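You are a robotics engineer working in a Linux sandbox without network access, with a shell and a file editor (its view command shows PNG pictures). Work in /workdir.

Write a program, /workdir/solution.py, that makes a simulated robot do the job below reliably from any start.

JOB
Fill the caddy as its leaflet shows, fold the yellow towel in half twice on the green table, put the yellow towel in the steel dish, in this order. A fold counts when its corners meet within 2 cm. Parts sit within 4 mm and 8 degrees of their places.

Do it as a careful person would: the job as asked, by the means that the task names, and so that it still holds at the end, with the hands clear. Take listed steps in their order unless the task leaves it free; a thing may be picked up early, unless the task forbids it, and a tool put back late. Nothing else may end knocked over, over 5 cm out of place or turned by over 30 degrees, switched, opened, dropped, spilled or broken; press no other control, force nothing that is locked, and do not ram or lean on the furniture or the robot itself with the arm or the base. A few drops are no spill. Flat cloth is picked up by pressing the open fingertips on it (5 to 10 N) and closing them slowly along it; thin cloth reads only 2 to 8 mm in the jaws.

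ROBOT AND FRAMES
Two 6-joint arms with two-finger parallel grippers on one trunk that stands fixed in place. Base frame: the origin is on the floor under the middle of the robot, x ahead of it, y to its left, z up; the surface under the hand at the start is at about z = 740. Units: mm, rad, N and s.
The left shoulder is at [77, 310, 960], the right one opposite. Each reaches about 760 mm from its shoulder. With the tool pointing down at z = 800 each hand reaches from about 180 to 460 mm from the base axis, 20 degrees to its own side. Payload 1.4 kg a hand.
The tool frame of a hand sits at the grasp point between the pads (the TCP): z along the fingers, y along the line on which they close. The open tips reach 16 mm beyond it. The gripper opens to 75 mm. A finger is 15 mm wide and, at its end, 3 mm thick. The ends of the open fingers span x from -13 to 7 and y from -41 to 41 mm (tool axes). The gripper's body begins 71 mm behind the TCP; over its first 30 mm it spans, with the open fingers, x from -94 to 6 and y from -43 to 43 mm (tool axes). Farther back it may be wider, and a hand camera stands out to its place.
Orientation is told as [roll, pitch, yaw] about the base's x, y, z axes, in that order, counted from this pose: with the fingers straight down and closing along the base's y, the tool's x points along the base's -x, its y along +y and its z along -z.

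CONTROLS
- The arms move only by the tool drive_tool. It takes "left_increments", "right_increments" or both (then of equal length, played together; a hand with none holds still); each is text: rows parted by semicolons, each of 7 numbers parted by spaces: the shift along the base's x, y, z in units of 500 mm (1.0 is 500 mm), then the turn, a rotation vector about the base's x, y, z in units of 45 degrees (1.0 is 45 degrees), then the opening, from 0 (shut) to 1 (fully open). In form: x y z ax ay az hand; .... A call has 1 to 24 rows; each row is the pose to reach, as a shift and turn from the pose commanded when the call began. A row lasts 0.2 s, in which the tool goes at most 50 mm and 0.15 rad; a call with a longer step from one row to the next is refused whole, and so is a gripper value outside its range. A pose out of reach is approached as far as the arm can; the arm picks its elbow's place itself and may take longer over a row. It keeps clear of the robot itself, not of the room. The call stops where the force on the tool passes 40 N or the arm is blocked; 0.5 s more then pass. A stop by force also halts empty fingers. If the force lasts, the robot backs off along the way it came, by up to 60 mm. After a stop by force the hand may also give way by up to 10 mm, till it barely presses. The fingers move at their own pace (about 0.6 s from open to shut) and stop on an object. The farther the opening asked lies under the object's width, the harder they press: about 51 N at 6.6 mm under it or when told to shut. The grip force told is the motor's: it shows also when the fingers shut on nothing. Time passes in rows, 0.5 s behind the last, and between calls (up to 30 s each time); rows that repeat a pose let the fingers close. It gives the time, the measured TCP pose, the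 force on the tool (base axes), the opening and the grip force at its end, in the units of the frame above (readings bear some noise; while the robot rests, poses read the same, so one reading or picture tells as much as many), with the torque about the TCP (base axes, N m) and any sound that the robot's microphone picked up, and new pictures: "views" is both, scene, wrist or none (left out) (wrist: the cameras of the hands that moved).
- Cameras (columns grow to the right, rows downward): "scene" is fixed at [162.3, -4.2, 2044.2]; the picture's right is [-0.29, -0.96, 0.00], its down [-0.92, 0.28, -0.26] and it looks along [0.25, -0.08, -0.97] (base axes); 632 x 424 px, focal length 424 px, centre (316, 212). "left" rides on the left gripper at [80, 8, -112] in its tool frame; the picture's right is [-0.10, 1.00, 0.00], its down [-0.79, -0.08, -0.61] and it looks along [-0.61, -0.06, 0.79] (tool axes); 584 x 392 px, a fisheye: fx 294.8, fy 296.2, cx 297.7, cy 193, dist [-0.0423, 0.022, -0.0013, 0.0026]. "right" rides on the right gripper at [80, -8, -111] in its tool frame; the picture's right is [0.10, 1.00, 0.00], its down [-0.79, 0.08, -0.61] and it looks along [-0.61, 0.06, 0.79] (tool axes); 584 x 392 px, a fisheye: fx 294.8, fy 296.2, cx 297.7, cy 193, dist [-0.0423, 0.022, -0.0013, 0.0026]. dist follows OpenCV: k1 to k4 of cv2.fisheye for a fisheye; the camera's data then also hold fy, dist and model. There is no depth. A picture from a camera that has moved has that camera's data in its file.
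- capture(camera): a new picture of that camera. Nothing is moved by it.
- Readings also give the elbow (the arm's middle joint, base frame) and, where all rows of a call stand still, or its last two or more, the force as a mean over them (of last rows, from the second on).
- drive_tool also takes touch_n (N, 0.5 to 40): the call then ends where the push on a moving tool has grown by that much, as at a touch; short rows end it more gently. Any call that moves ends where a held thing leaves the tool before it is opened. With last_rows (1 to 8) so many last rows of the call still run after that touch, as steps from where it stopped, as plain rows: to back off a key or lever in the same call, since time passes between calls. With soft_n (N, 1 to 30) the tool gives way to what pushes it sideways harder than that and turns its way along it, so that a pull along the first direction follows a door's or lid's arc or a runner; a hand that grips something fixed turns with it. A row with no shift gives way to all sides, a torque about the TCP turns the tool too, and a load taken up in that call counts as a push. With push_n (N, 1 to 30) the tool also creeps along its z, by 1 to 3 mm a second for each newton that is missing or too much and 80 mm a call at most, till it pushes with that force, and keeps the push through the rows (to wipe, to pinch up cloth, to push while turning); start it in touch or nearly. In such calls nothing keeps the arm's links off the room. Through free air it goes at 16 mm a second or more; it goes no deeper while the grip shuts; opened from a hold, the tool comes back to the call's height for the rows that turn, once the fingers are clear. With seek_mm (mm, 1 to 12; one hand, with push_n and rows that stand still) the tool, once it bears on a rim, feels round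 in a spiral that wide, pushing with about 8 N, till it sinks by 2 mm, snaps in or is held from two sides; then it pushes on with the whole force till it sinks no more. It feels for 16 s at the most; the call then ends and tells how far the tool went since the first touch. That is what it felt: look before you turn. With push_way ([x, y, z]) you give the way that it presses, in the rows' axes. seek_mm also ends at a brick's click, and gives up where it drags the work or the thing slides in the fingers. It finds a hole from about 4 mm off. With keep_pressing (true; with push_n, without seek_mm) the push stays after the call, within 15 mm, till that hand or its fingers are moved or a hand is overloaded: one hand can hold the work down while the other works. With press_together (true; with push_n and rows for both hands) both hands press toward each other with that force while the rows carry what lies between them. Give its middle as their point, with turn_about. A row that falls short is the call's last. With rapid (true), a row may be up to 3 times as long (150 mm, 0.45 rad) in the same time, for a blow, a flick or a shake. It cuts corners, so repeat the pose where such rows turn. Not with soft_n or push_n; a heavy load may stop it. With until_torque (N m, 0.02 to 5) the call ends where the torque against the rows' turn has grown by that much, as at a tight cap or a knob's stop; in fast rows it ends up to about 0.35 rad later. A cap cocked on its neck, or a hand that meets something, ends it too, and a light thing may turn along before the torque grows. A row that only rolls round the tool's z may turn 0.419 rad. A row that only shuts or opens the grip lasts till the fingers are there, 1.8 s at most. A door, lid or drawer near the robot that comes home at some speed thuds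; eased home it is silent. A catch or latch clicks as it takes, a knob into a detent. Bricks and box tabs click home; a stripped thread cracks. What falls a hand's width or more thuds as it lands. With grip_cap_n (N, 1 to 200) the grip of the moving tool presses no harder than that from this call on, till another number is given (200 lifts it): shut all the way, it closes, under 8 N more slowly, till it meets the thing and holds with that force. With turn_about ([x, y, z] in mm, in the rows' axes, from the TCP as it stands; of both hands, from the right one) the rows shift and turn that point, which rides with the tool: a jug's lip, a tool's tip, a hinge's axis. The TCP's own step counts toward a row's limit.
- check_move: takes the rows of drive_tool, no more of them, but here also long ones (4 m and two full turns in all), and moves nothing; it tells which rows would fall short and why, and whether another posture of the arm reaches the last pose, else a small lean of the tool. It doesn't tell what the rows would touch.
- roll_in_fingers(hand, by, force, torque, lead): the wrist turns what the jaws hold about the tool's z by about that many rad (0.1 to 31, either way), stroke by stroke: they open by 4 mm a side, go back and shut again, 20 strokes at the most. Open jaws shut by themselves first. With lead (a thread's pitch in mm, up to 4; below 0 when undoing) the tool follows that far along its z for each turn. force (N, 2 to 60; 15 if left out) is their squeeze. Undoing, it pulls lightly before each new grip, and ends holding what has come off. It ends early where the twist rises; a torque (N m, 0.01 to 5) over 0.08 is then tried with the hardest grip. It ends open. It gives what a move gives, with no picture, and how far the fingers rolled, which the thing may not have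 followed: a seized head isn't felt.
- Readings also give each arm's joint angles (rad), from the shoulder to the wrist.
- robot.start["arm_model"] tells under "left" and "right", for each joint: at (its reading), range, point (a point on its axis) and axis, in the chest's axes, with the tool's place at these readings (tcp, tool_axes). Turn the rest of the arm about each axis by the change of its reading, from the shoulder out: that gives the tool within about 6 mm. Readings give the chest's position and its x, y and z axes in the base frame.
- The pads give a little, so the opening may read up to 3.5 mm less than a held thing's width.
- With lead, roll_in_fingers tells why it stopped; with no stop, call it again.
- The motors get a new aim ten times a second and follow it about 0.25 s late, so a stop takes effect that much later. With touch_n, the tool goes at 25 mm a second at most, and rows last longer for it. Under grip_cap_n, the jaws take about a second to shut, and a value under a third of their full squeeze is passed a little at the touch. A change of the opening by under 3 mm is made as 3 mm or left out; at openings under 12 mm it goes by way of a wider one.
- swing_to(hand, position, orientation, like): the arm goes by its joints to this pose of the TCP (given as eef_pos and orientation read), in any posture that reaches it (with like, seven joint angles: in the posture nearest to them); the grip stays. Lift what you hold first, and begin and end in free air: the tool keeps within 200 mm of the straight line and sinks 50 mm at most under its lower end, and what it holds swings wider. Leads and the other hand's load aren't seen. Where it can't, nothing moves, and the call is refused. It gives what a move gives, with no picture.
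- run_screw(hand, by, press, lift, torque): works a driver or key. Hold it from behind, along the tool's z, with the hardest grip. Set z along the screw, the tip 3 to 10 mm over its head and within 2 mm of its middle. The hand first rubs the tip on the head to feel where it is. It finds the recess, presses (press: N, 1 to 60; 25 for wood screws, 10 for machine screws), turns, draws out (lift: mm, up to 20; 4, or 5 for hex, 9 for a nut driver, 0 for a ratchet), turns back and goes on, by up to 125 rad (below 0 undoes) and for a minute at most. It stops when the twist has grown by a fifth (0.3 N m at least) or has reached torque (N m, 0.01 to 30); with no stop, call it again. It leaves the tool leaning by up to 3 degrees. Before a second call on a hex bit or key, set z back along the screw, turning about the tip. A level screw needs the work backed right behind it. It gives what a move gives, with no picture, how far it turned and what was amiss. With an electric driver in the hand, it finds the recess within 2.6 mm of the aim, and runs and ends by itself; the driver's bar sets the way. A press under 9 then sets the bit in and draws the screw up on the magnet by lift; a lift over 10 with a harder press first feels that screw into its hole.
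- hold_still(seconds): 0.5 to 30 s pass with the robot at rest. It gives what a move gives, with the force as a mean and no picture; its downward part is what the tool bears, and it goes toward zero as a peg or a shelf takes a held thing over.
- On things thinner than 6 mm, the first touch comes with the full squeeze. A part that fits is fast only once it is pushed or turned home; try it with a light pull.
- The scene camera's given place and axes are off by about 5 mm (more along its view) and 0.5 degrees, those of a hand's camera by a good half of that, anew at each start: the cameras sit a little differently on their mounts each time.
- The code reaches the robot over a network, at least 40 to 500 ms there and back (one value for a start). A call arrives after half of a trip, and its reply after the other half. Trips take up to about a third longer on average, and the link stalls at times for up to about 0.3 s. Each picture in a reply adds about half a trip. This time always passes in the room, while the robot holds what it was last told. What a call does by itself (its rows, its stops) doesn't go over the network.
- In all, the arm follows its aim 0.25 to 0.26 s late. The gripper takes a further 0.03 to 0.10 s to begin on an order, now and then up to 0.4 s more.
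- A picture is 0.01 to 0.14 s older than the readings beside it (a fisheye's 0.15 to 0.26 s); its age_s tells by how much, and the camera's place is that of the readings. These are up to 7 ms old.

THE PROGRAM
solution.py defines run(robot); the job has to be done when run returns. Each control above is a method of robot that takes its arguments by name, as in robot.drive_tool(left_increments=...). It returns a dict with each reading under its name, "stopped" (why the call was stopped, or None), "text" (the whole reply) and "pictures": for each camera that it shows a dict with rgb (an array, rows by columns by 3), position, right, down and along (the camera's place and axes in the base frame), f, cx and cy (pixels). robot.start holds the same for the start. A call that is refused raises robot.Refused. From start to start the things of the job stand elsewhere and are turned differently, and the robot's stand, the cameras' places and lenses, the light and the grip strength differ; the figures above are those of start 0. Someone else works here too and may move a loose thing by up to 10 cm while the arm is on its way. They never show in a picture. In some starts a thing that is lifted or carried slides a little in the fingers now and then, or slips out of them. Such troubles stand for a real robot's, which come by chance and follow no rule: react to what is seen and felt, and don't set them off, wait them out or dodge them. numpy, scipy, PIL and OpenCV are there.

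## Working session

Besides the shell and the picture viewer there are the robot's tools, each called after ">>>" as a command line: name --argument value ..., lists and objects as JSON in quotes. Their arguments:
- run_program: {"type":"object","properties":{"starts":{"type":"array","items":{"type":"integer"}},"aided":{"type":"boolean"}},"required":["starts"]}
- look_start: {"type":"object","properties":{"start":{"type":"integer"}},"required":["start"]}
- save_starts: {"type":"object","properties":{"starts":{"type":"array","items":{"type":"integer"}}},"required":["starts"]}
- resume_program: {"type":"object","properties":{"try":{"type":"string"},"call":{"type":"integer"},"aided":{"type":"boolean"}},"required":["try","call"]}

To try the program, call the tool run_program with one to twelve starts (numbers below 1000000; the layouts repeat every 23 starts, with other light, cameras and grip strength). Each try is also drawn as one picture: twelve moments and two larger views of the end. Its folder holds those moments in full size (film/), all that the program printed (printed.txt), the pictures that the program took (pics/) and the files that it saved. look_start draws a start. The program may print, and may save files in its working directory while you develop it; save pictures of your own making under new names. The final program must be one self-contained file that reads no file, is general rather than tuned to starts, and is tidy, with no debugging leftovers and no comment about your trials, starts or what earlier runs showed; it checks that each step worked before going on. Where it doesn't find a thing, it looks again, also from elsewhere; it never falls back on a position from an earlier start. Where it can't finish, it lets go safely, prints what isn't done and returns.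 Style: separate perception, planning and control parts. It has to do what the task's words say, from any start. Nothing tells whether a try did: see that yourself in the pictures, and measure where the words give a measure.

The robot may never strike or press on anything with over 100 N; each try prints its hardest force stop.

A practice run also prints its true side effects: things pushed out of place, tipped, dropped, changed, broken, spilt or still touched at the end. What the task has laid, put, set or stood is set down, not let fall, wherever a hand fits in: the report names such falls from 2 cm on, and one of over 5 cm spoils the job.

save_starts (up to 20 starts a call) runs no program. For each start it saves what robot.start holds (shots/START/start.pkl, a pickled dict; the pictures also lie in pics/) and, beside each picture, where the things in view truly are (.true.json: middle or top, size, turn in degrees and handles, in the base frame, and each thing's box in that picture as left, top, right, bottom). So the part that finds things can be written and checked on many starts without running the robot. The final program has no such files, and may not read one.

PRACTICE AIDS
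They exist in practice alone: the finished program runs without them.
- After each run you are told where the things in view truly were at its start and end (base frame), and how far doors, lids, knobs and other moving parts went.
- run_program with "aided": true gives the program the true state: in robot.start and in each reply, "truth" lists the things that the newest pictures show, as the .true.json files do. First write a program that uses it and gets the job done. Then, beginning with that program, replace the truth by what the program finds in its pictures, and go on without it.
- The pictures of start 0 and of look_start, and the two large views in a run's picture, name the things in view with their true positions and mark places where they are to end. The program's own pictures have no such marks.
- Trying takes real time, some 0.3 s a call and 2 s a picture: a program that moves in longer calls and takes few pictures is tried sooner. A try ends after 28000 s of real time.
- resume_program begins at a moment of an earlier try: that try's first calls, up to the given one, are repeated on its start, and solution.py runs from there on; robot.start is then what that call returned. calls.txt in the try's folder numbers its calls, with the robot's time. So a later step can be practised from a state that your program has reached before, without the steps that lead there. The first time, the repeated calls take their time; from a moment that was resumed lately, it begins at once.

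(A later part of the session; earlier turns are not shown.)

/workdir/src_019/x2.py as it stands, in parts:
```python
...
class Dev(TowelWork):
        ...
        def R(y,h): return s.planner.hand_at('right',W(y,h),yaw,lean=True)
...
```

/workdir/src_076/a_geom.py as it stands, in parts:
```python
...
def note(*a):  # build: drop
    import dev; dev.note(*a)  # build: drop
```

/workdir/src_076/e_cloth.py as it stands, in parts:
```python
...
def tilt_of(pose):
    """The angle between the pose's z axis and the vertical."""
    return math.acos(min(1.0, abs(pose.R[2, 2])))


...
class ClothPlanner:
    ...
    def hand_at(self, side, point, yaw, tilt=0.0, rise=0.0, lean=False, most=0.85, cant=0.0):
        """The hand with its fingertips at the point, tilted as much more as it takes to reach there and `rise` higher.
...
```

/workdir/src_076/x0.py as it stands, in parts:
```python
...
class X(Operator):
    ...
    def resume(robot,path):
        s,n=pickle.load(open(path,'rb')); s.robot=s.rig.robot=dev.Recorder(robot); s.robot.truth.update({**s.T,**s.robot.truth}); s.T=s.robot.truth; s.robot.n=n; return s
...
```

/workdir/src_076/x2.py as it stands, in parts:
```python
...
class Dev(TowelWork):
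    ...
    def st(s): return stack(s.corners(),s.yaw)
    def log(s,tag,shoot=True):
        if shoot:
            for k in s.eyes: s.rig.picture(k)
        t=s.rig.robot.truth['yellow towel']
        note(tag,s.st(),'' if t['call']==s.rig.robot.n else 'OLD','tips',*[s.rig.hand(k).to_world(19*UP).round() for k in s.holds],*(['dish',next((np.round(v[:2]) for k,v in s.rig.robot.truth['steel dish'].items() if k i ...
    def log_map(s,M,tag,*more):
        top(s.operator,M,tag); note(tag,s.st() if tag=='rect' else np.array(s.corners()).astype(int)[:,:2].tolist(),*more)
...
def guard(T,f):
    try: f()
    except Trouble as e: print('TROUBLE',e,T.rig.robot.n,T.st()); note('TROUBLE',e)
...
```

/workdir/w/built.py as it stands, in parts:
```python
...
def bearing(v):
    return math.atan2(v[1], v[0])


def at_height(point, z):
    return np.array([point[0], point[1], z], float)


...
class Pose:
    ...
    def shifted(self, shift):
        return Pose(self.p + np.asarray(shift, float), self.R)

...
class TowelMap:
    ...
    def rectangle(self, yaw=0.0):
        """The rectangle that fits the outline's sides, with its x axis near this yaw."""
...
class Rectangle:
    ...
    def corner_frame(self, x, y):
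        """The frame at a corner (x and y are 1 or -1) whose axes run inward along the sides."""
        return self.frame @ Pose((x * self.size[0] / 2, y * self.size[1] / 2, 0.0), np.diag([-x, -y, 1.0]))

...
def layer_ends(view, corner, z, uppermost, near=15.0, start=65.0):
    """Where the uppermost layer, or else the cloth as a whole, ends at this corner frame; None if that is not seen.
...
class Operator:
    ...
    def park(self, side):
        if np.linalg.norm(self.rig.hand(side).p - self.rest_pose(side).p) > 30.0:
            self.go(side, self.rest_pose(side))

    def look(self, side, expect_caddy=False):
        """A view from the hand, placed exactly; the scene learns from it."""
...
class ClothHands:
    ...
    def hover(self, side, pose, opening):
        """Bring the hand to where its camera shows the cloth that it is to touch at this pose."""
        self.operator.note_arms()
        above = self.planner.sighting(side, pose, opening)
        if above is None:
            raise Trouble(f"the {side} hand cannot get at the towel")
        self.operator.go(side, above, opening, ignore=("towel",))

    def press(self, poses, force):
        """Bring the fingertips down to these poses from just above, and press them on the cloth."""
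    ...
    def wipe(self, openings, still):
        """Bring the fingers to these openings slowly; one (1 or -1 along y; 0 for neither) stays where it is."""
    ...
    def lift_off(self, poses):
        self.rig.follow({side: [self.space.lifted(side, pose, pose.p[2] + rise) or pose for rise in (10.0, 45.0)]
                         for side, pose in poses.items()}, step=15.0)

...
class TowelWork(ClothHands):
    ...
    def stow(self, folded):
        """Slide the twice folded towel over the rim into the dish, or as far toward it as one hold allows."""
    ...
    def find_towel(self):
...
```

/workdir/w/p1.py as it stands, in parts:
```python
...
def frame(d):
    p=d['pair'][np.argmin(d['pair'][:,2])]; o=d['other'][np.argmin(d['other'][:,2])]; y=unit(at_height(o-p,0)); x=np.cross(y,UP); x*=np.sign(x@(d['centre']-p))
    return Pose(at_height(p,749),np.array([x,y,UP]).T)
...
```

```bash
cd /workdir && cat > src/x15.py <<'EOF'
"""dev-only: tucks"""
from x2 import *
import e_cloth
def tuck(T,f,floor,d,force,opening=45.,outer=6.,inset=28.,axis=1):
    rig,C=T.rig,T.planner; fr=f.corner_frame(-1,-1); inward=fr.R[:,axis]; along=fr.R[:,1-axis]
    p=at_height(fr.p+inset*along+(outer+opening/2)*inward,floor+19.)
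    poses=[C.hand_at('right',p,bearing(s*along),rise=45.,most=.6,cant=math.asin(6/opening)*np.sign(np.cross(s*along,inward)[2])) for s in (1,-1)]
    P=min(filter(None,poses),key=tilt_of)
    T.hover('right',P,opening)
    view=T.operator.look('right'); ends=layer_ends(view,fr,floor+9.,False,4.,55.); up=layer_ends(view,fr,floor+27.,True,start=55.)
    note('ends',ends,up,'tilt',tilt_of(P))
    if ends is not None: P=(view.slack@P.shifted(fr.R@ends))
    T.press({'right':P},force); T.log('pressed')
    edge=-np.sign(P.R[:,1]@inward); shift=T.wipe({'right':opening-d},{'right':edge})['right']; T.log('moved')
    T.lift_off({'right':P.shifted(shift)}); T.log('tucked d %s F %s'%(d,force))
def measure(T):
    M=T.find_towel(); f=M.rectangle(T.yaw); T.log_map(M,'rect',f.frame.p,f.size,f.stray); return f
EOF
cat > solution.py <<'EOF'
import sys; sys.path.insert(0,'/workdir/src')
from x15 import *
def run(robot):
    op,T=resume(robot,'/workdir/runs/062_start67/state_r334.pkl'); op.park('left')
    def work():
        f=measure(T); tuck(T,f,TABLE_Z,12.,4.); tuck(T,f,TABLE_Z,16.,7.)
        e_cloth.ENTRY=tuple((a,h,0.) for a,h,b in e_cloth.ENTRY)
        T.stow(measure(T)); f=measure(T)
        tuck(T,f,DISH_FLOOR,14.,3.); tuck(T,f,DISH_FLOOR,20.,6.,52.)
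    guard(T,work); print('END',T.st())
EOF
grep -n "^DISH_FLOOR\|^CLOTH_Z\|^TIP_REACH\|^FINGER_TIP" src/*.py; python -c "
import sys; sys.path.insert(0,'/workdir'); import solution"
```

```text
src/b_calib.py:16:FINGER_TIP = 16.0
src/c_things.py:300:DISH_FLOOR = TABLE_Z + 4.0
src/d_towel.py:6:CLOTH_Z = TABLE_Z + 3.0
src/e_space.py:7:TIP_REACH = 19.0
```

>>> resume_program --try "062_start67" --call 334 --aided true

```text
start 67: the program ran to its end; ended at 685 s after 94 calls; force stops 0; side effects: none; picture: runs/077_start67/film.png
truly, at the start (base frame, mm): wooden caddy middle [292.0, 138.0, 752.0], turned -81.0 degrees; lather bowl middle [388.0, 316.0, 761.0], turned 86.0 degrees; lather brush middle [448.0, 121.0, 785.0], turned 49.0 degrees; wax stick middle [407.0, 28.0, 768.0], turned 94.0 degrees; aftershave flask middle [590.0, 125.0, 785.0], turned 165.0 degrees; talc shaker middle [536.0, 60.0, 777.0], turned -19.0 degrees; beard oil middle [608.0, 265.0, 772.0], turned -174.0 degrees; soap cake middle [510.0, 186.0, 753.0], turned -7.0 degrees; bowl lid middle [531.0, 268.0, 753.0], turned -59.0 degrees; yellow towel middle [463.0, -144.0, 759.0], its own corners [[495.0, -80.0, 743.0], [361.0, -169.0, 752.0], [439.0, -304.0, 743.0], [578.0, -139.0, 745.0]], 33% lying open; green table top [560.0, -150.0, 740.0], turned -90.0 degrees; steel dish top [395.0, -535.0, 744.0], turned -90.0 degrees; steel dish middle [395.0, -535.0, 755.0], turned -90.0 degrees
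truly, at the end (base frame, mm): wooden caddy middle [299.0, 266.0, 752.0], turned -91.0 degrees; lather bowl middle [288.0, 332.0, 768.0], turned 42.0 degrees; lather brush middle [319.0, 269.0, 792.0], turned 16.0 degrees; wax stick middle [270.0, 270.0, 775.0], turned 106.0 degrees; aftershave flask middle [316.0, 223.0, 792.0], turned 139.0 degrees; talc shaker middle [281.0, 180.0, 784.0], turned -50.0 degrees; beard oil middle [264.0, 226.0, 779.0], turned 103.0 degrees; bowl lid middle [288.0, 332.0, 796.0], turned -91.0 degrees; yellow towel middle [400.0, -514.0, 756.0], its own corners [[491.0, -470.0, 772.0], [508.0, -463.0, 758.0], [498.0, -463.0, 752.0], [498.0, -458.0, 747.0]], 26% lying open; green table top [560.0, -150.0, 740.0], turned -90.0 degrees; steel dish top [395.0, -535.0, 744.0], turned -90.0 degrees; steel dish middle [395.0, -535.0, 755.0], turned -90.0 degrees; label feeder middle [441.0, 830.0, 777.0], turned -90.0 degrees
END four 3210[498,-458,747] [0,5,5] [-10,5,11] [7,12,25] max 18
```

```bash
cd /workdir; d=$(ls -d runs/* | tail -1); sed -e 's/array//g' -e 's/  */ /g' $d/dbg.txt | cut -c1-150
```

```text
338 rect four 3210[296,-189,744] [6,-4,3] [2,-4,9] [8,10,24] max 15 [ 384.9 -122.2 743. ] [200.3 148.7] 2.94
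341 ends [-1. -2.5 0. ] [ 9. 13.5 0. ] tilt 0.13
346 pressed four 3210[296,-189,743] [6,-4,4] [2,-5,11] [8,10,25] max 16 tips dish [ 395. -535.]
349 moved four 3210[297,-186,743] [5,-4,4] [2,-6,10] [9,4,27] max 12 tips dish [ 395. -535.]
352 tucked d 12.0 F 4.0 four 3210[297,-191,744] [5,-5,3] [0,-4,8] [7,6,23] max 12 tips dish [ 395. -535.]
355 ends [-0.5 -5.2 0. ] [8.5 7. 0. ] tilt 0.13
361 pressed four 3210[297,-192,743] [5,-5,3] [1,-5,10] [8,6,26] max 13 tips dish [ 395. -535.]
364 moved four 3210[297,-188,742] [4,-4,2] [1,-4,8] [8,3,36] max 10 tips dish [ 395. -535.]
367 tucked d 16.0 F 7.0 four 3210[298,-197,743] [5,-7,4] [-1,-5,9] [4,2,23] max 9 tips dish [ 395. -535.]
370 rect four 3210[298,-197,743] [5,-7,4] [-1,-5,9] [4,2,23] max 9 [ 383.1 -127.5 743. ] [201.2 145.8] 2.22
376 dish [ 383.5 -537. 755. ] [ 379.6 -537.4 755. ]
376 stow 1.0 True [0.35, 0.19, 0.19, 0.2, 0.19, 0.19, 0.19, 0.19, 0.19, 0.19]
379 edge right [ 0.1 -4.8 0. ]
384 pinch right 52.0 10.0 tilt 13.84 width 7.6
386 pinched four 3210[298,-190,743] [4,-6,4] [-2,-3,9] [1,8,24] max 14 tips [362. -93. 762.] dish [ 395. -535.]
398 rect four 3210[502,-469,747] [2,3,6] [-7,5,11] [10,17,25] max 22 [ 385.5 -522.8 750. ] [202.2 148.3] 6.26
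401 ends [-3.5 1.5 0. ] [16.5 19.5 0. ] tilt 0.13
407 pressed four 3210[501,-468,746] [1,4,3] [-7,5,12] [8,18,22] max 21 tips dish [ 395. -535.]
410 moved four 3210[500,-473,746] [1,3,4] [-7,2,12] [9,11,26] max 18 tips dish [ 395. -535.]
413 tucked d 14.0 F 3.0 four 3210[500,-465,747] [1,3,6] [-8,4,11] [10,14,26] max 21 tips dish [ 395. -535.]
416 ends [-1.5 -2. 0. ] [18. 12.8 0. ] tilt 0.12
422 pressed four 3210[500,-463,746] [1,4,3] [-7,5,11] [9,16,25] max 20 tips dish [ 395. -535.]
425 moved four 3210[498,-468,746] [2,9,3] [-6,4,10] [4,12,34] max 13 tips dish [ 395. -535.]
428 tucked d 20.0 F 6.0 four 3210[498,-458,747] [0,5,5] [-10,5,11] [7,12,25] max 18 tips dish [ 395. -535.]
```

```bash
cd /workdir; cat w/tops2.py | head -20; python w/tops2.py '076:70,72,78' 12 0.62
```

```text
"""tops2.py 'RUNPREFIX:starts' n scale : first n hems/partner maps per start, a row each"""
import sys,glob; sys.path.insert(0,'/workdir/w'); from mont import mont
import numpy as np
pre,starts=sys.argv[1].split(':'); n=int(sys.argv[2]); sc=float(sys.argv[3]); skip=int(sys.argv[4]) if len(sys.argv)>4 else 0; ims=[];lab=[]
for s in starts.split(','):
    f=sorted(glob.glob(f'/workdir/runs/{pre}_start{s}/top_*.png'))[skip:skip+n]
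    ims+=f+[np.zeros((9,9,3),np.uint8)]*(n-len(f)); lab+=[s+' '+x.split('top_')[-1][:-4] for x in f]+['']*(n-len(f))
mont(ims,n,'/workdir/w/a.png',scale=sc,labels=lab)
```

View /workdir/w/a.png

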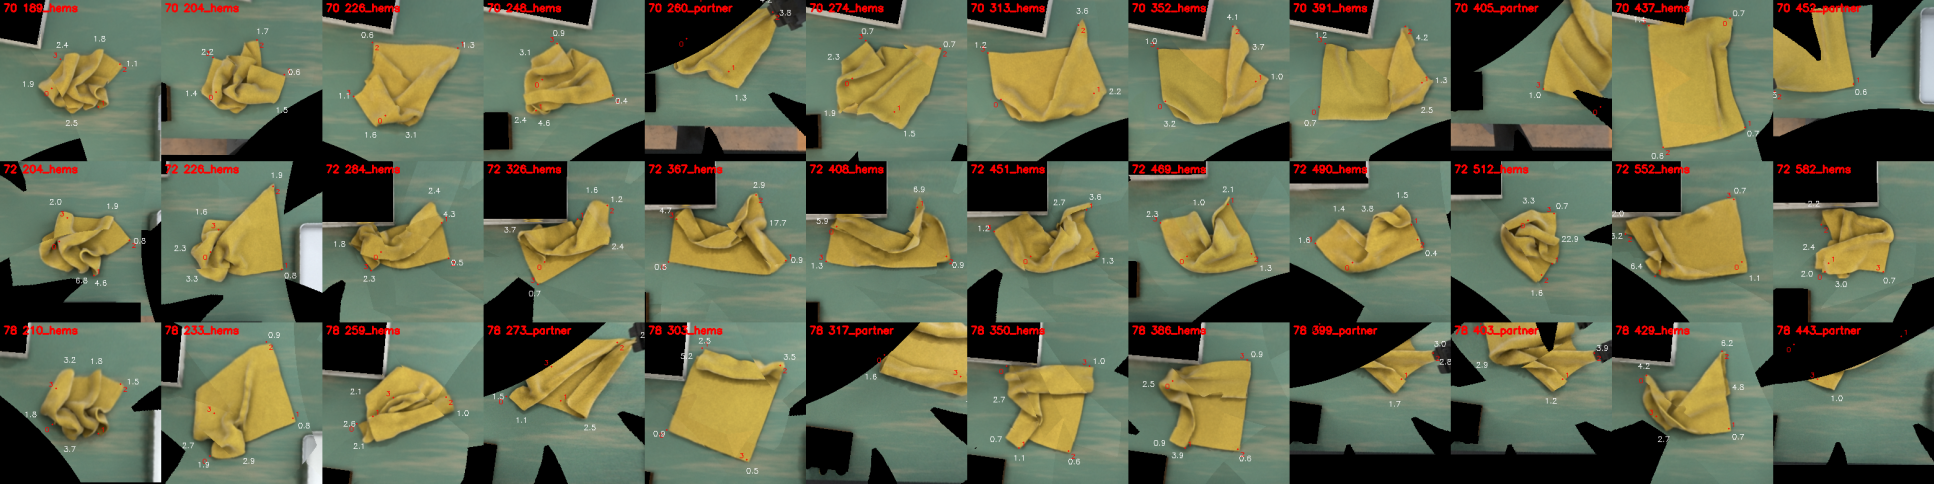

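```bash
cd /workdir && sed -n 300,474p src/e_cloth.py; sed -n 248,296p src/i_towel.py
```

```text
        """The hand's poses that take the pinched corner along the path, turned by these angles, and maybe down; or None."""
        way, grasp = [], pinch.point + 10.0 * pinch.across - pinch.corner.point
        heights = np.where(self.scene.things["dish"].distance(path + 5.0 * UP) < 70.0, 60.0, 38.0)
        for point, turn, height in zip(path, turns, heights):
            last = down and len(way) == len(path) - 1
            point = at_height(point + rot_z(turn) @ grasp, CLOTH_Z + (0.0 if last else height))
            level = self.hand_at(pinch.side, point, pinch.yaw + turn, rise=45.0, most=0.7) if last else None
            way.append(level or self.hand_at(pinch.side, point, pinch.yaw + turn, rise=45.0, lean=True, most=0.7))
            if not self.free(pinch.side, way[-1], pinch.opening):
                return None
        return way

    def drag_by(self, pinch, path, inwards, down=True):
        """The drag by this pinch along the path, with the cloth about toward `inwards` from the corner; or None."""
        turns = np.unwrap([0.0] + [bearing(inward) - bearing(pinch.corner.inward) for inward in inwards])[1:]
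        shares = np.arange(1, len(path) + 1) / len(path)
        first = self.pinch_hand(pinch)
        for slack in (0.0, 0.3, -0.3, 0.6, -0.6, 0.9, -0.9) if first is not None else ():
            way = self.drag_way(pinch, path, turns * np.minimum(3.0 * shares, 1.0) + slack * shares, down)
            if way is not None:
                return Drag(pinch, way, abs(slack) + 2.0 * tilt_of(first) + tilt_of(way[-1]) + 3.0 * abs(way[-1].R[2, 1]))
        return None

    def drag(self, sides, corner, hem, path, inwards):
        """The best drag of the corner along the path, or None. A pinch across `hem` leaves the cloth flatter."""
        drags = filter(None, (self.drag_by(pinch, path, inwards) for side in sides for pinch, _ in self.pinches(side, corner)))
        return min(drags, key=lambda drag: drag.cost + 0.7 * (drag.pinch.hem != hem) - 0.03 * drag.pinch.grasp.out, default=None)

    def stretch(self, towel, corner, turns, least_room=-100.0):
        """The best drag that draws the corner out of the heap, so that its short hem straightens; or None.

        The pull is turned by one of these angles from the way straight out, away from the side on which that hem lies.
        The hem's other corner is to have `least_room` where it comes out.
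        """
        hem, sign = ("ahead", -1.0) if towel.straight_run(corner, -1.0) > TOWEL_WIDTH + 20.0 else ("behind", 1.0)
        away = unit(corner.point - towel.middle)
        anchor = corner.point - 160.0 * (rot_z(0.7 * sign) @ away)
        choices = []
        for turn, length in itertools.product(turns, (150.0, 175.0, 200.0, 220.0, 240.0)):
            end = corner.point + length * (rot_z(sign * turn) @ away)
            span, back = np.linalg.norm(end - anchor), unit(anchor - end)
            room = self.room(np.linspace(end, end + min(span, TOWEL_WIDTH) * back, 12)).min()
            reach = min(np.linalg.norm((end - kinematics.base)[:2]) for kinematics in self.space.kinematics.values())
            merit = min(span, 365.0) + 1.5 * min(room, 45.0) - 25.0 * abs(turn - 1.25) - 0.4 * max(reach - 580.0, 0.0)
            mate = end + 250.0 * (rot_z(0.8 * sign) @ unit(towel.middle - end))
            if room > 5.0 and reach < 670.0 and span > 325.0 and self.room(mate[None])[0] > least_room:
                choices.append((merit - 0.02 * length, end, rot_z(-sign * math.pi / 4) @ back))
        for side, (_, end, inward) in itertools.product(SIDES[::-1], sorted(choices, key=lambda choice: -choice[0])[:10]):
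            path = polyline([corner.point, end], 60.0)
            drag = self.drag([side], corner, hem, path, [inward] * len(path))
            if drag is not None:
                return drag
        return None

    def haul(self, towel):
        """The haul that brings the heap before the robot; or None."""
        goal = self.front() + (20.0, -20.0, 0.0)
        for side in SIDES[::-1] if np.linalg.norm(goal - towel.middle) > 40.0 else ():
            yaw = self.space.kinematics[side].azimuth(towel.middle)
            first = self.hand_at(side, towel.middle + 4.0 * UP, yaw, rise=70.0)
            last = first and self.hand_at(side, goal + 4.0 * UP, yaw, tilt_of(first), 70.0)
            if self.free(side, first, FULL_OPENING) and self.free(side, last, FULL_OPENING):
                return Haul(side, first, last)
        return None

    def align(self, towel, hem):
        """The drag that should leave the hem before the robot, slanting so that its trailing corner can be tugged; or None."""
        front, gaps, choices = self.front(), Heap(towel).gaps, []
        ends = [end for end in SIDES if end in hem.flat or getattr(hem, end).doubt < 0.5]
        vias = Grid((280.0, front[1] - 360.0), (640.0, front[1] + 280.0), 70.0).points(CLOTH_Z).reshape(-1, 3)
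        for end, ahead, out, via in itertools.product(ends, (60.0, 120.0), (130.0, 190.0), [None, *vias[self.room(vias) > 50.0]]):
            corner, goal = getattr(hem, end), front + (ahead, OUTWARD[end] * out, 0.0)
            path = polyline([corner.point, goal] if via is None else [corner.point, via, goal], 50.0)
            bulk = trail(path, towel.middle)
            spans = np.linalg.norm(bulk - path, axis=1)
            back = rot_z(-OUTWARD[end] * TRAIL_ANGLE) @ unit(bulk[-1] - goal)
            askew, partner = wrap(bearing(OUTWARD[end] * back) + 1.35 + 0.55 * OUTWARD[end]), goal + TOWEL_WIDTH * back
            cost = 100.0 * abs(askew) + 1.5 * max(150.0 - spans.min(), 0.0) + TRAIL - spans[-1] + 1.5 * len(path)
            cost += max(120.0 - self.room(bulk[1:]).min(initial=120.0), 0.0) + 0.7 * max(front[0] - partner[0], 0.0)
            cost += 0.2 * max(path[:, 0].max() - 520.0, 0.0) + 3.0 * max(40.0 - self.room(path).min(), 0.0)
            cost += 0.15 * np.sum(np.maximum(30.0 - towel.grid.lookup(gaps, path[1:4], 30.0), 0.0))
            over_cloth = towel.grid.lookup(gaps, path - (bulk - towel.middle), 30.0).min() < -45.0
            if np.linalg.norm(bulk[-1] - towel.middle) > 25.0 and spans.min() > 70.0 and not over_cloth:
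                choices.append((cost, corner, INWARD_HEM[end], path, bulk - path))
        return first_found(self.drag(SIDES, *choice[1:]) for choice in sorted(choices, key=lambda choice: choice[0])[:15])

    def tugs(self, towel, hem, side):
        """Pulls on the hem's corner at this side, as (cost, path, the bulk's path, the other corner thereafter).

        A corner that trails over the table comes to lie flat, so a bunched one has to be drawn along some way.
        """
        corner, mate, sign = getattr(hem, side), getattr(hem, other(side)), OUTWARD[side]
        out, flat = unit(corner.point - mate.point), other(side) in hem.flat and mate.flaw < 1.0
        beside = sign * wrap(bearing(towel.middle - corner.point) - bearing(-out))
        pulls = list(itertools.product(np.arange(0.0, 1.66, 0.15), np.arange(80.0, 381.0, 30.0)))
        for turn, length in [(0.0, max(TOWEL_WIDTH - hem.span, 5.0))] * flat + pulls:
            path = polyline([corner.point, corner.point + length * (rot_z(-sign * turn) @ out)], 50.0)
            bulk = trail(path, towel.middle)
            angle = beside + (TRAIL_ANGLE - beside) * min(length / 250.0, 1.0)
            back = -out if length < 70.0 else rot_z(-sign * angle) @ unit(bulk[-1] - path[-1])
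            point = path[-1] + (TOWEL_WIDTH - 12.0) * back
            travel, askew = np.linalg.norm(point - mate.point), wrap(bearing(sign * back) + 1.25)
            cost = 0.1 * length + 40.0 * abs(askew) + 40.0 * corner.flaw
            cost += 0.0 if flat else max(160.0 - travel, 0.0) + 50.0 * abs(turn - 0.85)
            cost += 0.5 * max(90.0 - self.room(bulk).min(), 0.0) + 0.3 * max(40.0 - self.room(path).min(), 0.0)
            cost += max(90.0 - self.room(point[None])[0], 0.0) + max(330.0 - point[0], 0.0)
            cost += 0.4 * max(np.linalg.norm((point - self.space.kinematics[other(side)].base)[:2]) - 480.0, 0.0)
            if abs(askew) < 0.8 and self.room(path, "dish").min() > 30.0 and (flat or travel > 90.0 and turn > 0.5):
                square = [-back, rot_z(sign * math.pi / 2) @ back][::int(-sign)]
                yield cost, path, bulk - path, Corner(point, *square, 0.0)

    def tug(self, towel, hem):
        """The drag by which one hand, holding on, brings the hem's other corner flat to the other hand; or None."""
        sides = [side for side in hem.flat if self.pinch_hand(hem_pinch(side, getattr(hem, side)))]
        choices = sorted(((*tug, side) for side in sides for tug in self.tugs(towel, hem, side)), key=lambda tug: tug[0])
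        for cost, path, inwards, partner, side in choices[:25]:
            second = self.pinch_hand(hem_pinch(other(side), partner)) if cost < 200.0 else None
            drag = second and self.drag_by(hem_pinch(side, getattr(hem, side)), path, inwards, False)
            if drag and self.apart({side: drag.way[-1], other(side): second}, 48.0):
                return Drag(drag.pinch, drag.way, cost, partner.point)
        return None

    def rough_holds(self, side, corner, line, inset=20.0):
        """The hand's ways to hold the corner at its end of a line from right to left, as (cost, pose, pinch, stance)."""
        holds = []
        for pinch, pose in self.pinches(side, corner, (0.0, 0.3)):
            turn = OUTWARD[side] * wrap(pinch.yaw - bearing(line) + math.pi / 2)
            kept = np.clip(turn, -0.8, 0.6)
            cost = tilt_of(pose) + 0.4 * abs(turn - kept) - 0.01 * pinch.grasp.out
            holds.append((cost, pose, pinch, Stance(inset, OUTWARD[side] * (math.pi / 2 + kept))))
        return sorted(holds, key=lambda hold: hold[0])

    def pair(self, corners, most_askew):
        """The best way for the hands to take these two corners at once; or None.

        Two of the cloth's own corners can be drawn a hem's length apart, and others only as far as they lie.
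        """
        right, left = sorted(corners, key=lambda corner: corner.point[1])
        line, sure = left.point - right.point, max(left.doubt, right.doubt) < -0.5
        if np.linalg.norm(line) < (95.0 if sure else 150.0) or abs(bearing(line) - math.pi / 2) > most_askew:
            return None
        inset = 20.0 if sure else max(20.0, (TOWEL_WIDTH - np.linalg.norm(line)) / 2)
        inset += UPPER_HALF[1][0].inset - 16.0 if left.under else 0.0
        options = itertools.product(self.rough_holds("left", left, line, inset), self.rough_holds("right", right, line, inset))
        for both in sorted(options, key=lambda both: both[0][0] + both[1][0]):
            poses, pinches, stances = (dict(zip(SIDES, part)) for part in list(zip(*both))[1:])
            if self.apart(poses, 48.0) and self.flat_site(stances):
                return Pair(pinches, stances)
        return None

    def spreading_moves(self, towel, left_at, drags):
        """Moves that bring a short hem nearer to being held at both ends, the most promising first; or None for each.

        The more `drags` there have been since the towel was last lifted, the sooner it is lifted again.
        """
        hems, tips, turns = towel.hems(left_at), towel.tips()[:4], np.arange(0.95, 1.6, 0.1)
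        ends = [(hem.left, hem.right) for hem in hems if max(hem.left.flaw, hem.right.flaw) < BUNCHED_FLAW]
        yield from (self.tug(towel, hem) for hem in hems)
        yield from (self.pair(corners, 0.9 if drags < 2 else 1.4) for corners in ends)
        yield from (self.align(towel, hem) for hem in hems if drags < 4)
        for corner in tips[:1] if towel.is_heap() and drags < 2 else ():
            yield self.stretch(towel, corner, turns, 5.0)
            yield self.haul(towel)
            yield self.stretch(towel, corner, turns)
        guesses = [(a.doubt + b.doubt + max(np.linalg.norm(a.point - b.point) - 290.0, 0.0) / 100.0, self.pair, (a, b), 1.4)
                   for a, b in itertools.combinations(tips, 2)]
        for corner in tips:
            guesses += [(corner.doubt + drags + 0.8, self.stretch, towel, corner, turns),
                        (corner.doubt + drags + 1.2, self.align, towel, Hem(corner, corner, ["left"])),
                        (corner.doubt + drags + 2.0, self.stretch, towel, corner, np.arange(-0.25, 2.1, 0.15))]
        for _, plan, *terms in sorted([*guesses, (3.0, self.haul, towel)], key=lambda guess: guess[0]):
            yield plan(*terms)

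    # ---- Folding ----

            if not any(kind == before and np.linalg.norm(move.point - point) < 15.0 for before, point in self.tried):
                break
        else:
            self.tried = []
            raise Trouble("no corner of the towel can be taken")
        self.tried = self.tried[-3:] + [(kind, move.point)]
        self.log_move(move)
        if isinstance(move, Haul):
            self.haul(move)
        elif isinstance(move, Pair):
            self.take_pair(move)
        else:
            self.drags += 1
            self.drag(move)
            self.left_at = at_height(move.way[-1].to_world(TIP_REACH * UP), CLOTH_Z)
            if move.partner is not None:
                self.take_partner(other(move.pinch.side), move.partner)
        return len(self.holds) == 2

    def take_partner(self, side, expected):
        """Find the other end of the hem that one hand holds, and take it with this one; or else any likely corner."""
        held, patch = self.rig.hand(other(side)).p, TowelMap(expected, 260.0, 2.0)
        points = Grid(expected[:2] - 70.0, expected[:2] + 70.0, 70.0).points(CLOTH_Z).reshape(-1, 3)
        for _ in range(2):
            patch.add(self.operator.view(side, points, (260.0, 320.0, 380.0), patch.eyes), self.scene.hidden("towel", "dish"))
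            partner = patch.hem_end(held, INWARD_HEM[side])
            self.log_map(patch, 'partner', expected, partner and (partner.point, round(partner.flaw, 1)))
            if partner is not None:
                break
        self.operator.note_arms()
        if partner is not None and self.planner.beside(hem_pinch(side, partner)):
            return self.take_corner(hem_pinch(side, partner))
        for corner in [partner] if partner else [corner for corner in patch.corners() if corner.doubt < 0.0]:
            for _, _, pinch, stance in self.planner.rough_holds(side, corner, OUTWARD[side] * (corner.point - held)):
                if self.planner.beside(pinch):
                    self.take_corner(pinch)
                    self.holds[side].pinch = stance
                    return
        raise Trouble("the hem's other corner does not lie free")

    def take_pair(self, pair):
        self.operator.park("left")
        for side in SIDES[::-1]:
            self.take_corner(pair.pinches[side])
            self.holds[side].pinch = pair.stances[side]

    def pinches(self):
        return {side: self.holds[side].pinch for side in SIDES}
```

```bash
cd /workdir && sed -e 's/array//g' -e 's/  */ /g' runs/076_start78/dbg.txt | awk '$1<60 || ($1>185 && $1<460)' | grep -v "hems\|saved\|renew\|hang\|partner \[\[" | cut -c1-130 | head -90; grep -n "def slide_to" -B32 -A 32 src/h_caddy.py
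```

```text
26 pull [25.5 30. 0. ] 19.1 [-0.2 -0.2 0.3]
31 pulled [239.2 177.3 4.6]
31 == bowl right 40 53.7
35 sight bowl 0.55 [447. -55.1 742.4] [448. -55.2 740. ] None
37 gripped bowl 55.9 [ 0.5 -0.6 2.3]
39 grip 1.0 0.47 [ 1.3 0.2 0.4 -0.1 0.4 -0. ] None
39 grip 3.0 0.52 [ 1.4 0.2 0.4 -0.1 0.6 -0. ] None
39 grip 8.0 0.41 [ 5.1 0.2 0. -0.1 1.9 -0. ] None
39 place bowl 0.0 69.66 17.08
42 grip 1.0 0.41 [ 0.3 0.3 0.2 0.1 -0.1 -0. ] True
42 grip 3.0 0.37 [ 0.4 0.1 0.1 -0. -0. -0. ] True
42 grip 8.0 0.31 [-1.9 0.5 1.1 0.2 1.7 0. ] True
42 hover bowl [-1.3 -2.5 14.5] True
43 enter bowl [-0.2 0.2 -0.4] [ 0.3 -1.3 0.7]
46 grip 1.0 0.32 [-0.2 -0.3 -0.1 0. 0. 0. ] True
46 grip 3.0 0.34 [-0.9 0.4 0.6 0.1 1.7 0. ] True
46 grip 8.0 0.33 [-1.5 0.5 0.8 0.1 1.9 0. ] True
46 hover bowl [-0.6 -7. 0.7] True
47 enter bowl [-0.3 -0.4 -1.3] [-0.5 -1.1 1.9]
50 grip 1.0 0.31 [-0.1 -0. -0. -0. 0.1 0. ] True
50 grip 3.0 0.3 [-0.5 -0. 0.1 -0. 0.1 0. ] True
50 grip 8.0 0.34 [1.7 0.4 0.1 0.1 1.7 0. ] True
50 hover bowl [-2.2 -5.3 1. ] True
51 enter bowl [ 0.4 0. -1.4] [-0.4 -1.6 1.3]
54 grip 1.0 0.27 [-0.1 -0. 0. 0. 0.2 0. ] True
54 grip 3.0 0.32 [-0.6 0.5 0.8 0.1 2. 0. ] True
54 grip 8.0 0.32 [ 0.3 0.2 0.4 -0. 2.1 0. ] True
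54 hover bowl [ 3.6 -4.9 2.6] True
55 enter bowl [ 0.7 0.6 -1.4] [ 0.3 -1. 0.4]
58 grip 1.0 0.28 [-0.1 -0.2 0.1 -0. 0.5 0. ] True
58 grip 3.0 0.25 [-0.5 -0.2 0.2 -0. 0.5 0. ] True
58 grip 8.0 0.32 [-1. -0.3 0.7 -0.1 2.4 0. ] True
58 hover bowl [-1.9 -6.5 3.4] True
59 enter bowl [ 0.4 -0.6 -1.7] [-0.7 -1.3 3. ]
186 down flask [ -1.3 0.5 -17.2] [-0.2 -0.1 -0.8]
190 seated flask 0.74 0.78 [-0.2 0.9 -0.9] 0.23 True
190 == brush left 7 369.3
193 sight brush 0.73 [389.4 68.6 739.8] [388.9 67.4 740. ] None
195 gripped brush 31.7 [-0.1 -0.4 1. ]
197 grip 1.0 0.69 [-0.9 -0.7 0. -0.2 0.6 -0. ] None
197 grip 3.0 0.71 [-1. -0.7 0.2 -0.2 0.6 -0. ] None
197 grip 8.0 0.71 [-1.2 -0.6 0.6 -0.2 0.4 -0. ] None
197 place brush 0.0 43.86 17.42
200 grip 1.0 0.69 [-0.1 0.3 0. 0. 0.1 0. ] True
200 grip 3.0 0.69 [-0.1 0.2 0. -0. 0.1 0. ] True
200 grip 8.0 0.69 [-0.1 0.3 -0.2 0. 0.2 0. ] True
200 hover brush [ 0.4 1.1 13.1] True
201 enter brush [-0.4 -0.1 -6.8] [-0.5 1.6 0. ]
202 down brush [ -1.7 0.1 -17.3] [-0.8 0.2 1.1]
206 seated brush 0.76 0.82 [-0.9 -0.1 -0.3] 0.64 True
210 MOVE drag right behind 2/-0.8 [489, -358] [685, -298] None
213 sight right (([-5. , -0.4, -0.2]), 0.8)
219 pinch right 40.0 6.0 tilt 0.0 width 4.4
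233 MOVE drag right ahead 1/-1.3 [466, -415] [494, -14] None
236 sight right (([ 0.2, -0.2, -0.3]), 0.5)
242 pinch right 40.0 7.0 tilt 4.71 width 4.0
259 MOVE tug right behind -/-0.8 [477, -268] [586, -336] [ 412.2 -156.7 743. ]
262 sight right (([-2.6, 3.5, 0.2]), 1.6)
268 pinch right 40.0 7.0 tilt 17.72 width 4.2
276 sight left (([ 2.2, 12.5, 0. ]), 3.3)
282 pinch left 40.0 6.0 tilt 34.2 width 4.4
282 widths [(4.4, False), (4.2, True)]
303 MOVE tug right behind 3/-1.8 [312, -248] [450, -284] [372.5 -51.1 743. ]
306 sight right (([-0. , 1.6, 0.1]), 0.4)
312 pinch right 40.0 7.0 tilt 17.72 width 2.3
320 sight left (([-1. , 0. , 0.2]), 3.4)
326 pinch left 40.0 7.0 tilt 20.48 width 4.2
326 widths [(4.2, False), (2.3, True)]
350 MOVE pair ('0/1.5', [585, 45]) ('3/-1.0', [577, -218])
353 sight right (([ 1.8, -3.1, 0.3]), 0.6)
357 pinch right 40.0 7.0 tilt 9.75 width 2.5
360 sight left (([ 0. , -0.4, 0. ]), 1.5)
366 pinch left 40.0 6.0 tilt 28.5 width 4.4
366 widths [(4.4, False), (2.5, False)]
386 MOVE tug right behind 2/-2.0 [298, -171] [435, -291] [286.5 -96.1 743. ]
389 sight right (([-0.3, 3.4, 0.2]), 0.6)
394 pinch right 40.0 7.0 tilt 17.72 width 4.0
406 sight left (([ 3.3, -0.5, 0.4]), 0.6)
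412 pinch left 40.0 7.0 tilt 17.72 width 3.6
412 widths [(3.6, False), (3.8, True)]
429 MOVE tug right behind 1/-1.6 [368, -231] [532, -333] [ 318.9 -186.8 743. ]
432 sight right (([0.4, 0.8, 0.2]), 0.5)
438 pinch right 40.0 7.0 tilt 17.72 width 2.5
446 sight left (([2.2, 1.1, 0. ]), 1.9)
452 pinch left 40.0 7.0 tilt 17.72 width 4.6
452 widths [(4.6, False), (2.5, True)]
249-                return
250-            try:
251-                self.pull_caddy(*pull)
252-            except Trouble as trouble:
253-                print(f"Trying again: {trouble}.")
254-
255-    def push_caddy(self, side, first, last):
256-        """Slide the filled caddy along the table with the open fingers, and find it at its new place."""
257-        rig, calibration = self.rig, self.scene.calibration
258-        planned = calibration.caddy
259-        self.operator.park(other(side))
260-        self.operator.go(side, first.shifted(50.0 * UP), FULL_OPENING, ignore=("towel",))
261-        view = self.operator.look(side, expect_caddy=True)
262-        note('push', side, first.p, last.p, view.shows_caddy, calibration.caddy.p - planned.p)
263-        if np.linalg.norm(calibration.caddy.p - planned.p) > 8.0:
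264-            raise Trouble("the caddy has been moved")
265-        rig.move(side, first, step=15.0)
266-        way = unit(last.p - first.p)
267-        rig.move(side, first.shifted(16.0 * way), step=6.0, rest=0)
268-        rig.move(side, last, step=11.0)
269-        rig.settle({side: last}, 4.0, 2)
270-        hand = rig.hand(side)
271-        moved = hand @ first.shifted(12.0 * way).inverse() @ planned
272-        calibration.state[calibration.CADDY] = (*moved.p[:2], bearing(moved.R[:, 0]))
273-        calibration.loosen_caddy(8.0)
274-        self.scene.follow_caddy()
275-        back = hand.shifted(-14.0 * way)
276-        rig.move(side, back, back.shifted(50.0 * UP), step=12.0)
277-        self.scene.lost.add("caddy")
278-        self.find_lost()
279-        note('pushed', moved.p, calibration.state[calibration.CADDY])
280-
281:    def slide_to(self, y):
282-        """Slide the filled caddy sideways till its middle is at this y; tells whether it got there."""
283-        for _ in range(5):
284-            if abs(self.scene.calibration.caddy.p[1] - y) < 15.0:
285-                return True
286-            push = self.planner.caddy_push(y)
287-            if push is None:
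288-                break
289-            try:
290-                self.push_caddy(*push)
291-            except Trouble as trouble:
292-                print(f"Trying again: {trouble}.")
293-        return False
294-
295-    def find_lost(self, wanted=None):
296-        """Look for the things that have gone from their places, and for the wanted part hardest."""
297-        if "caddy" in self.scene.lost:
298-            self.scene.lost.discard("caddy")
299-            side = next((side for side in SIDES if self.operator.loads[side]), "left")
300-            points = self.scene.calibration.caddy.to_world([(x, y, 0.0) for x in (-130, 0, 130) for y in (-80, 80)])
301-            self.operator.park(other(side))
302-            self.operator.view(side, points, (300.0, 350.0), expect_caddy=True)
303-        if any(self.operator.loads.values()):
304-            return
305-        if wanted is not None and wanted not in self.scene.things:
306-            self.scene.lost.add(wanted)
307-        for name in sorted(self.scene.lost):
308-            if name in self.scene.lost:
309-                self.locate(name, 2 if name == wanted else 1)
310-        missing, self.scene.lost = self.scene.lost, set()
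311-        if wanted in missing:
312-            raise Trouble(f"the {wanted} cannot be found")
313-
```

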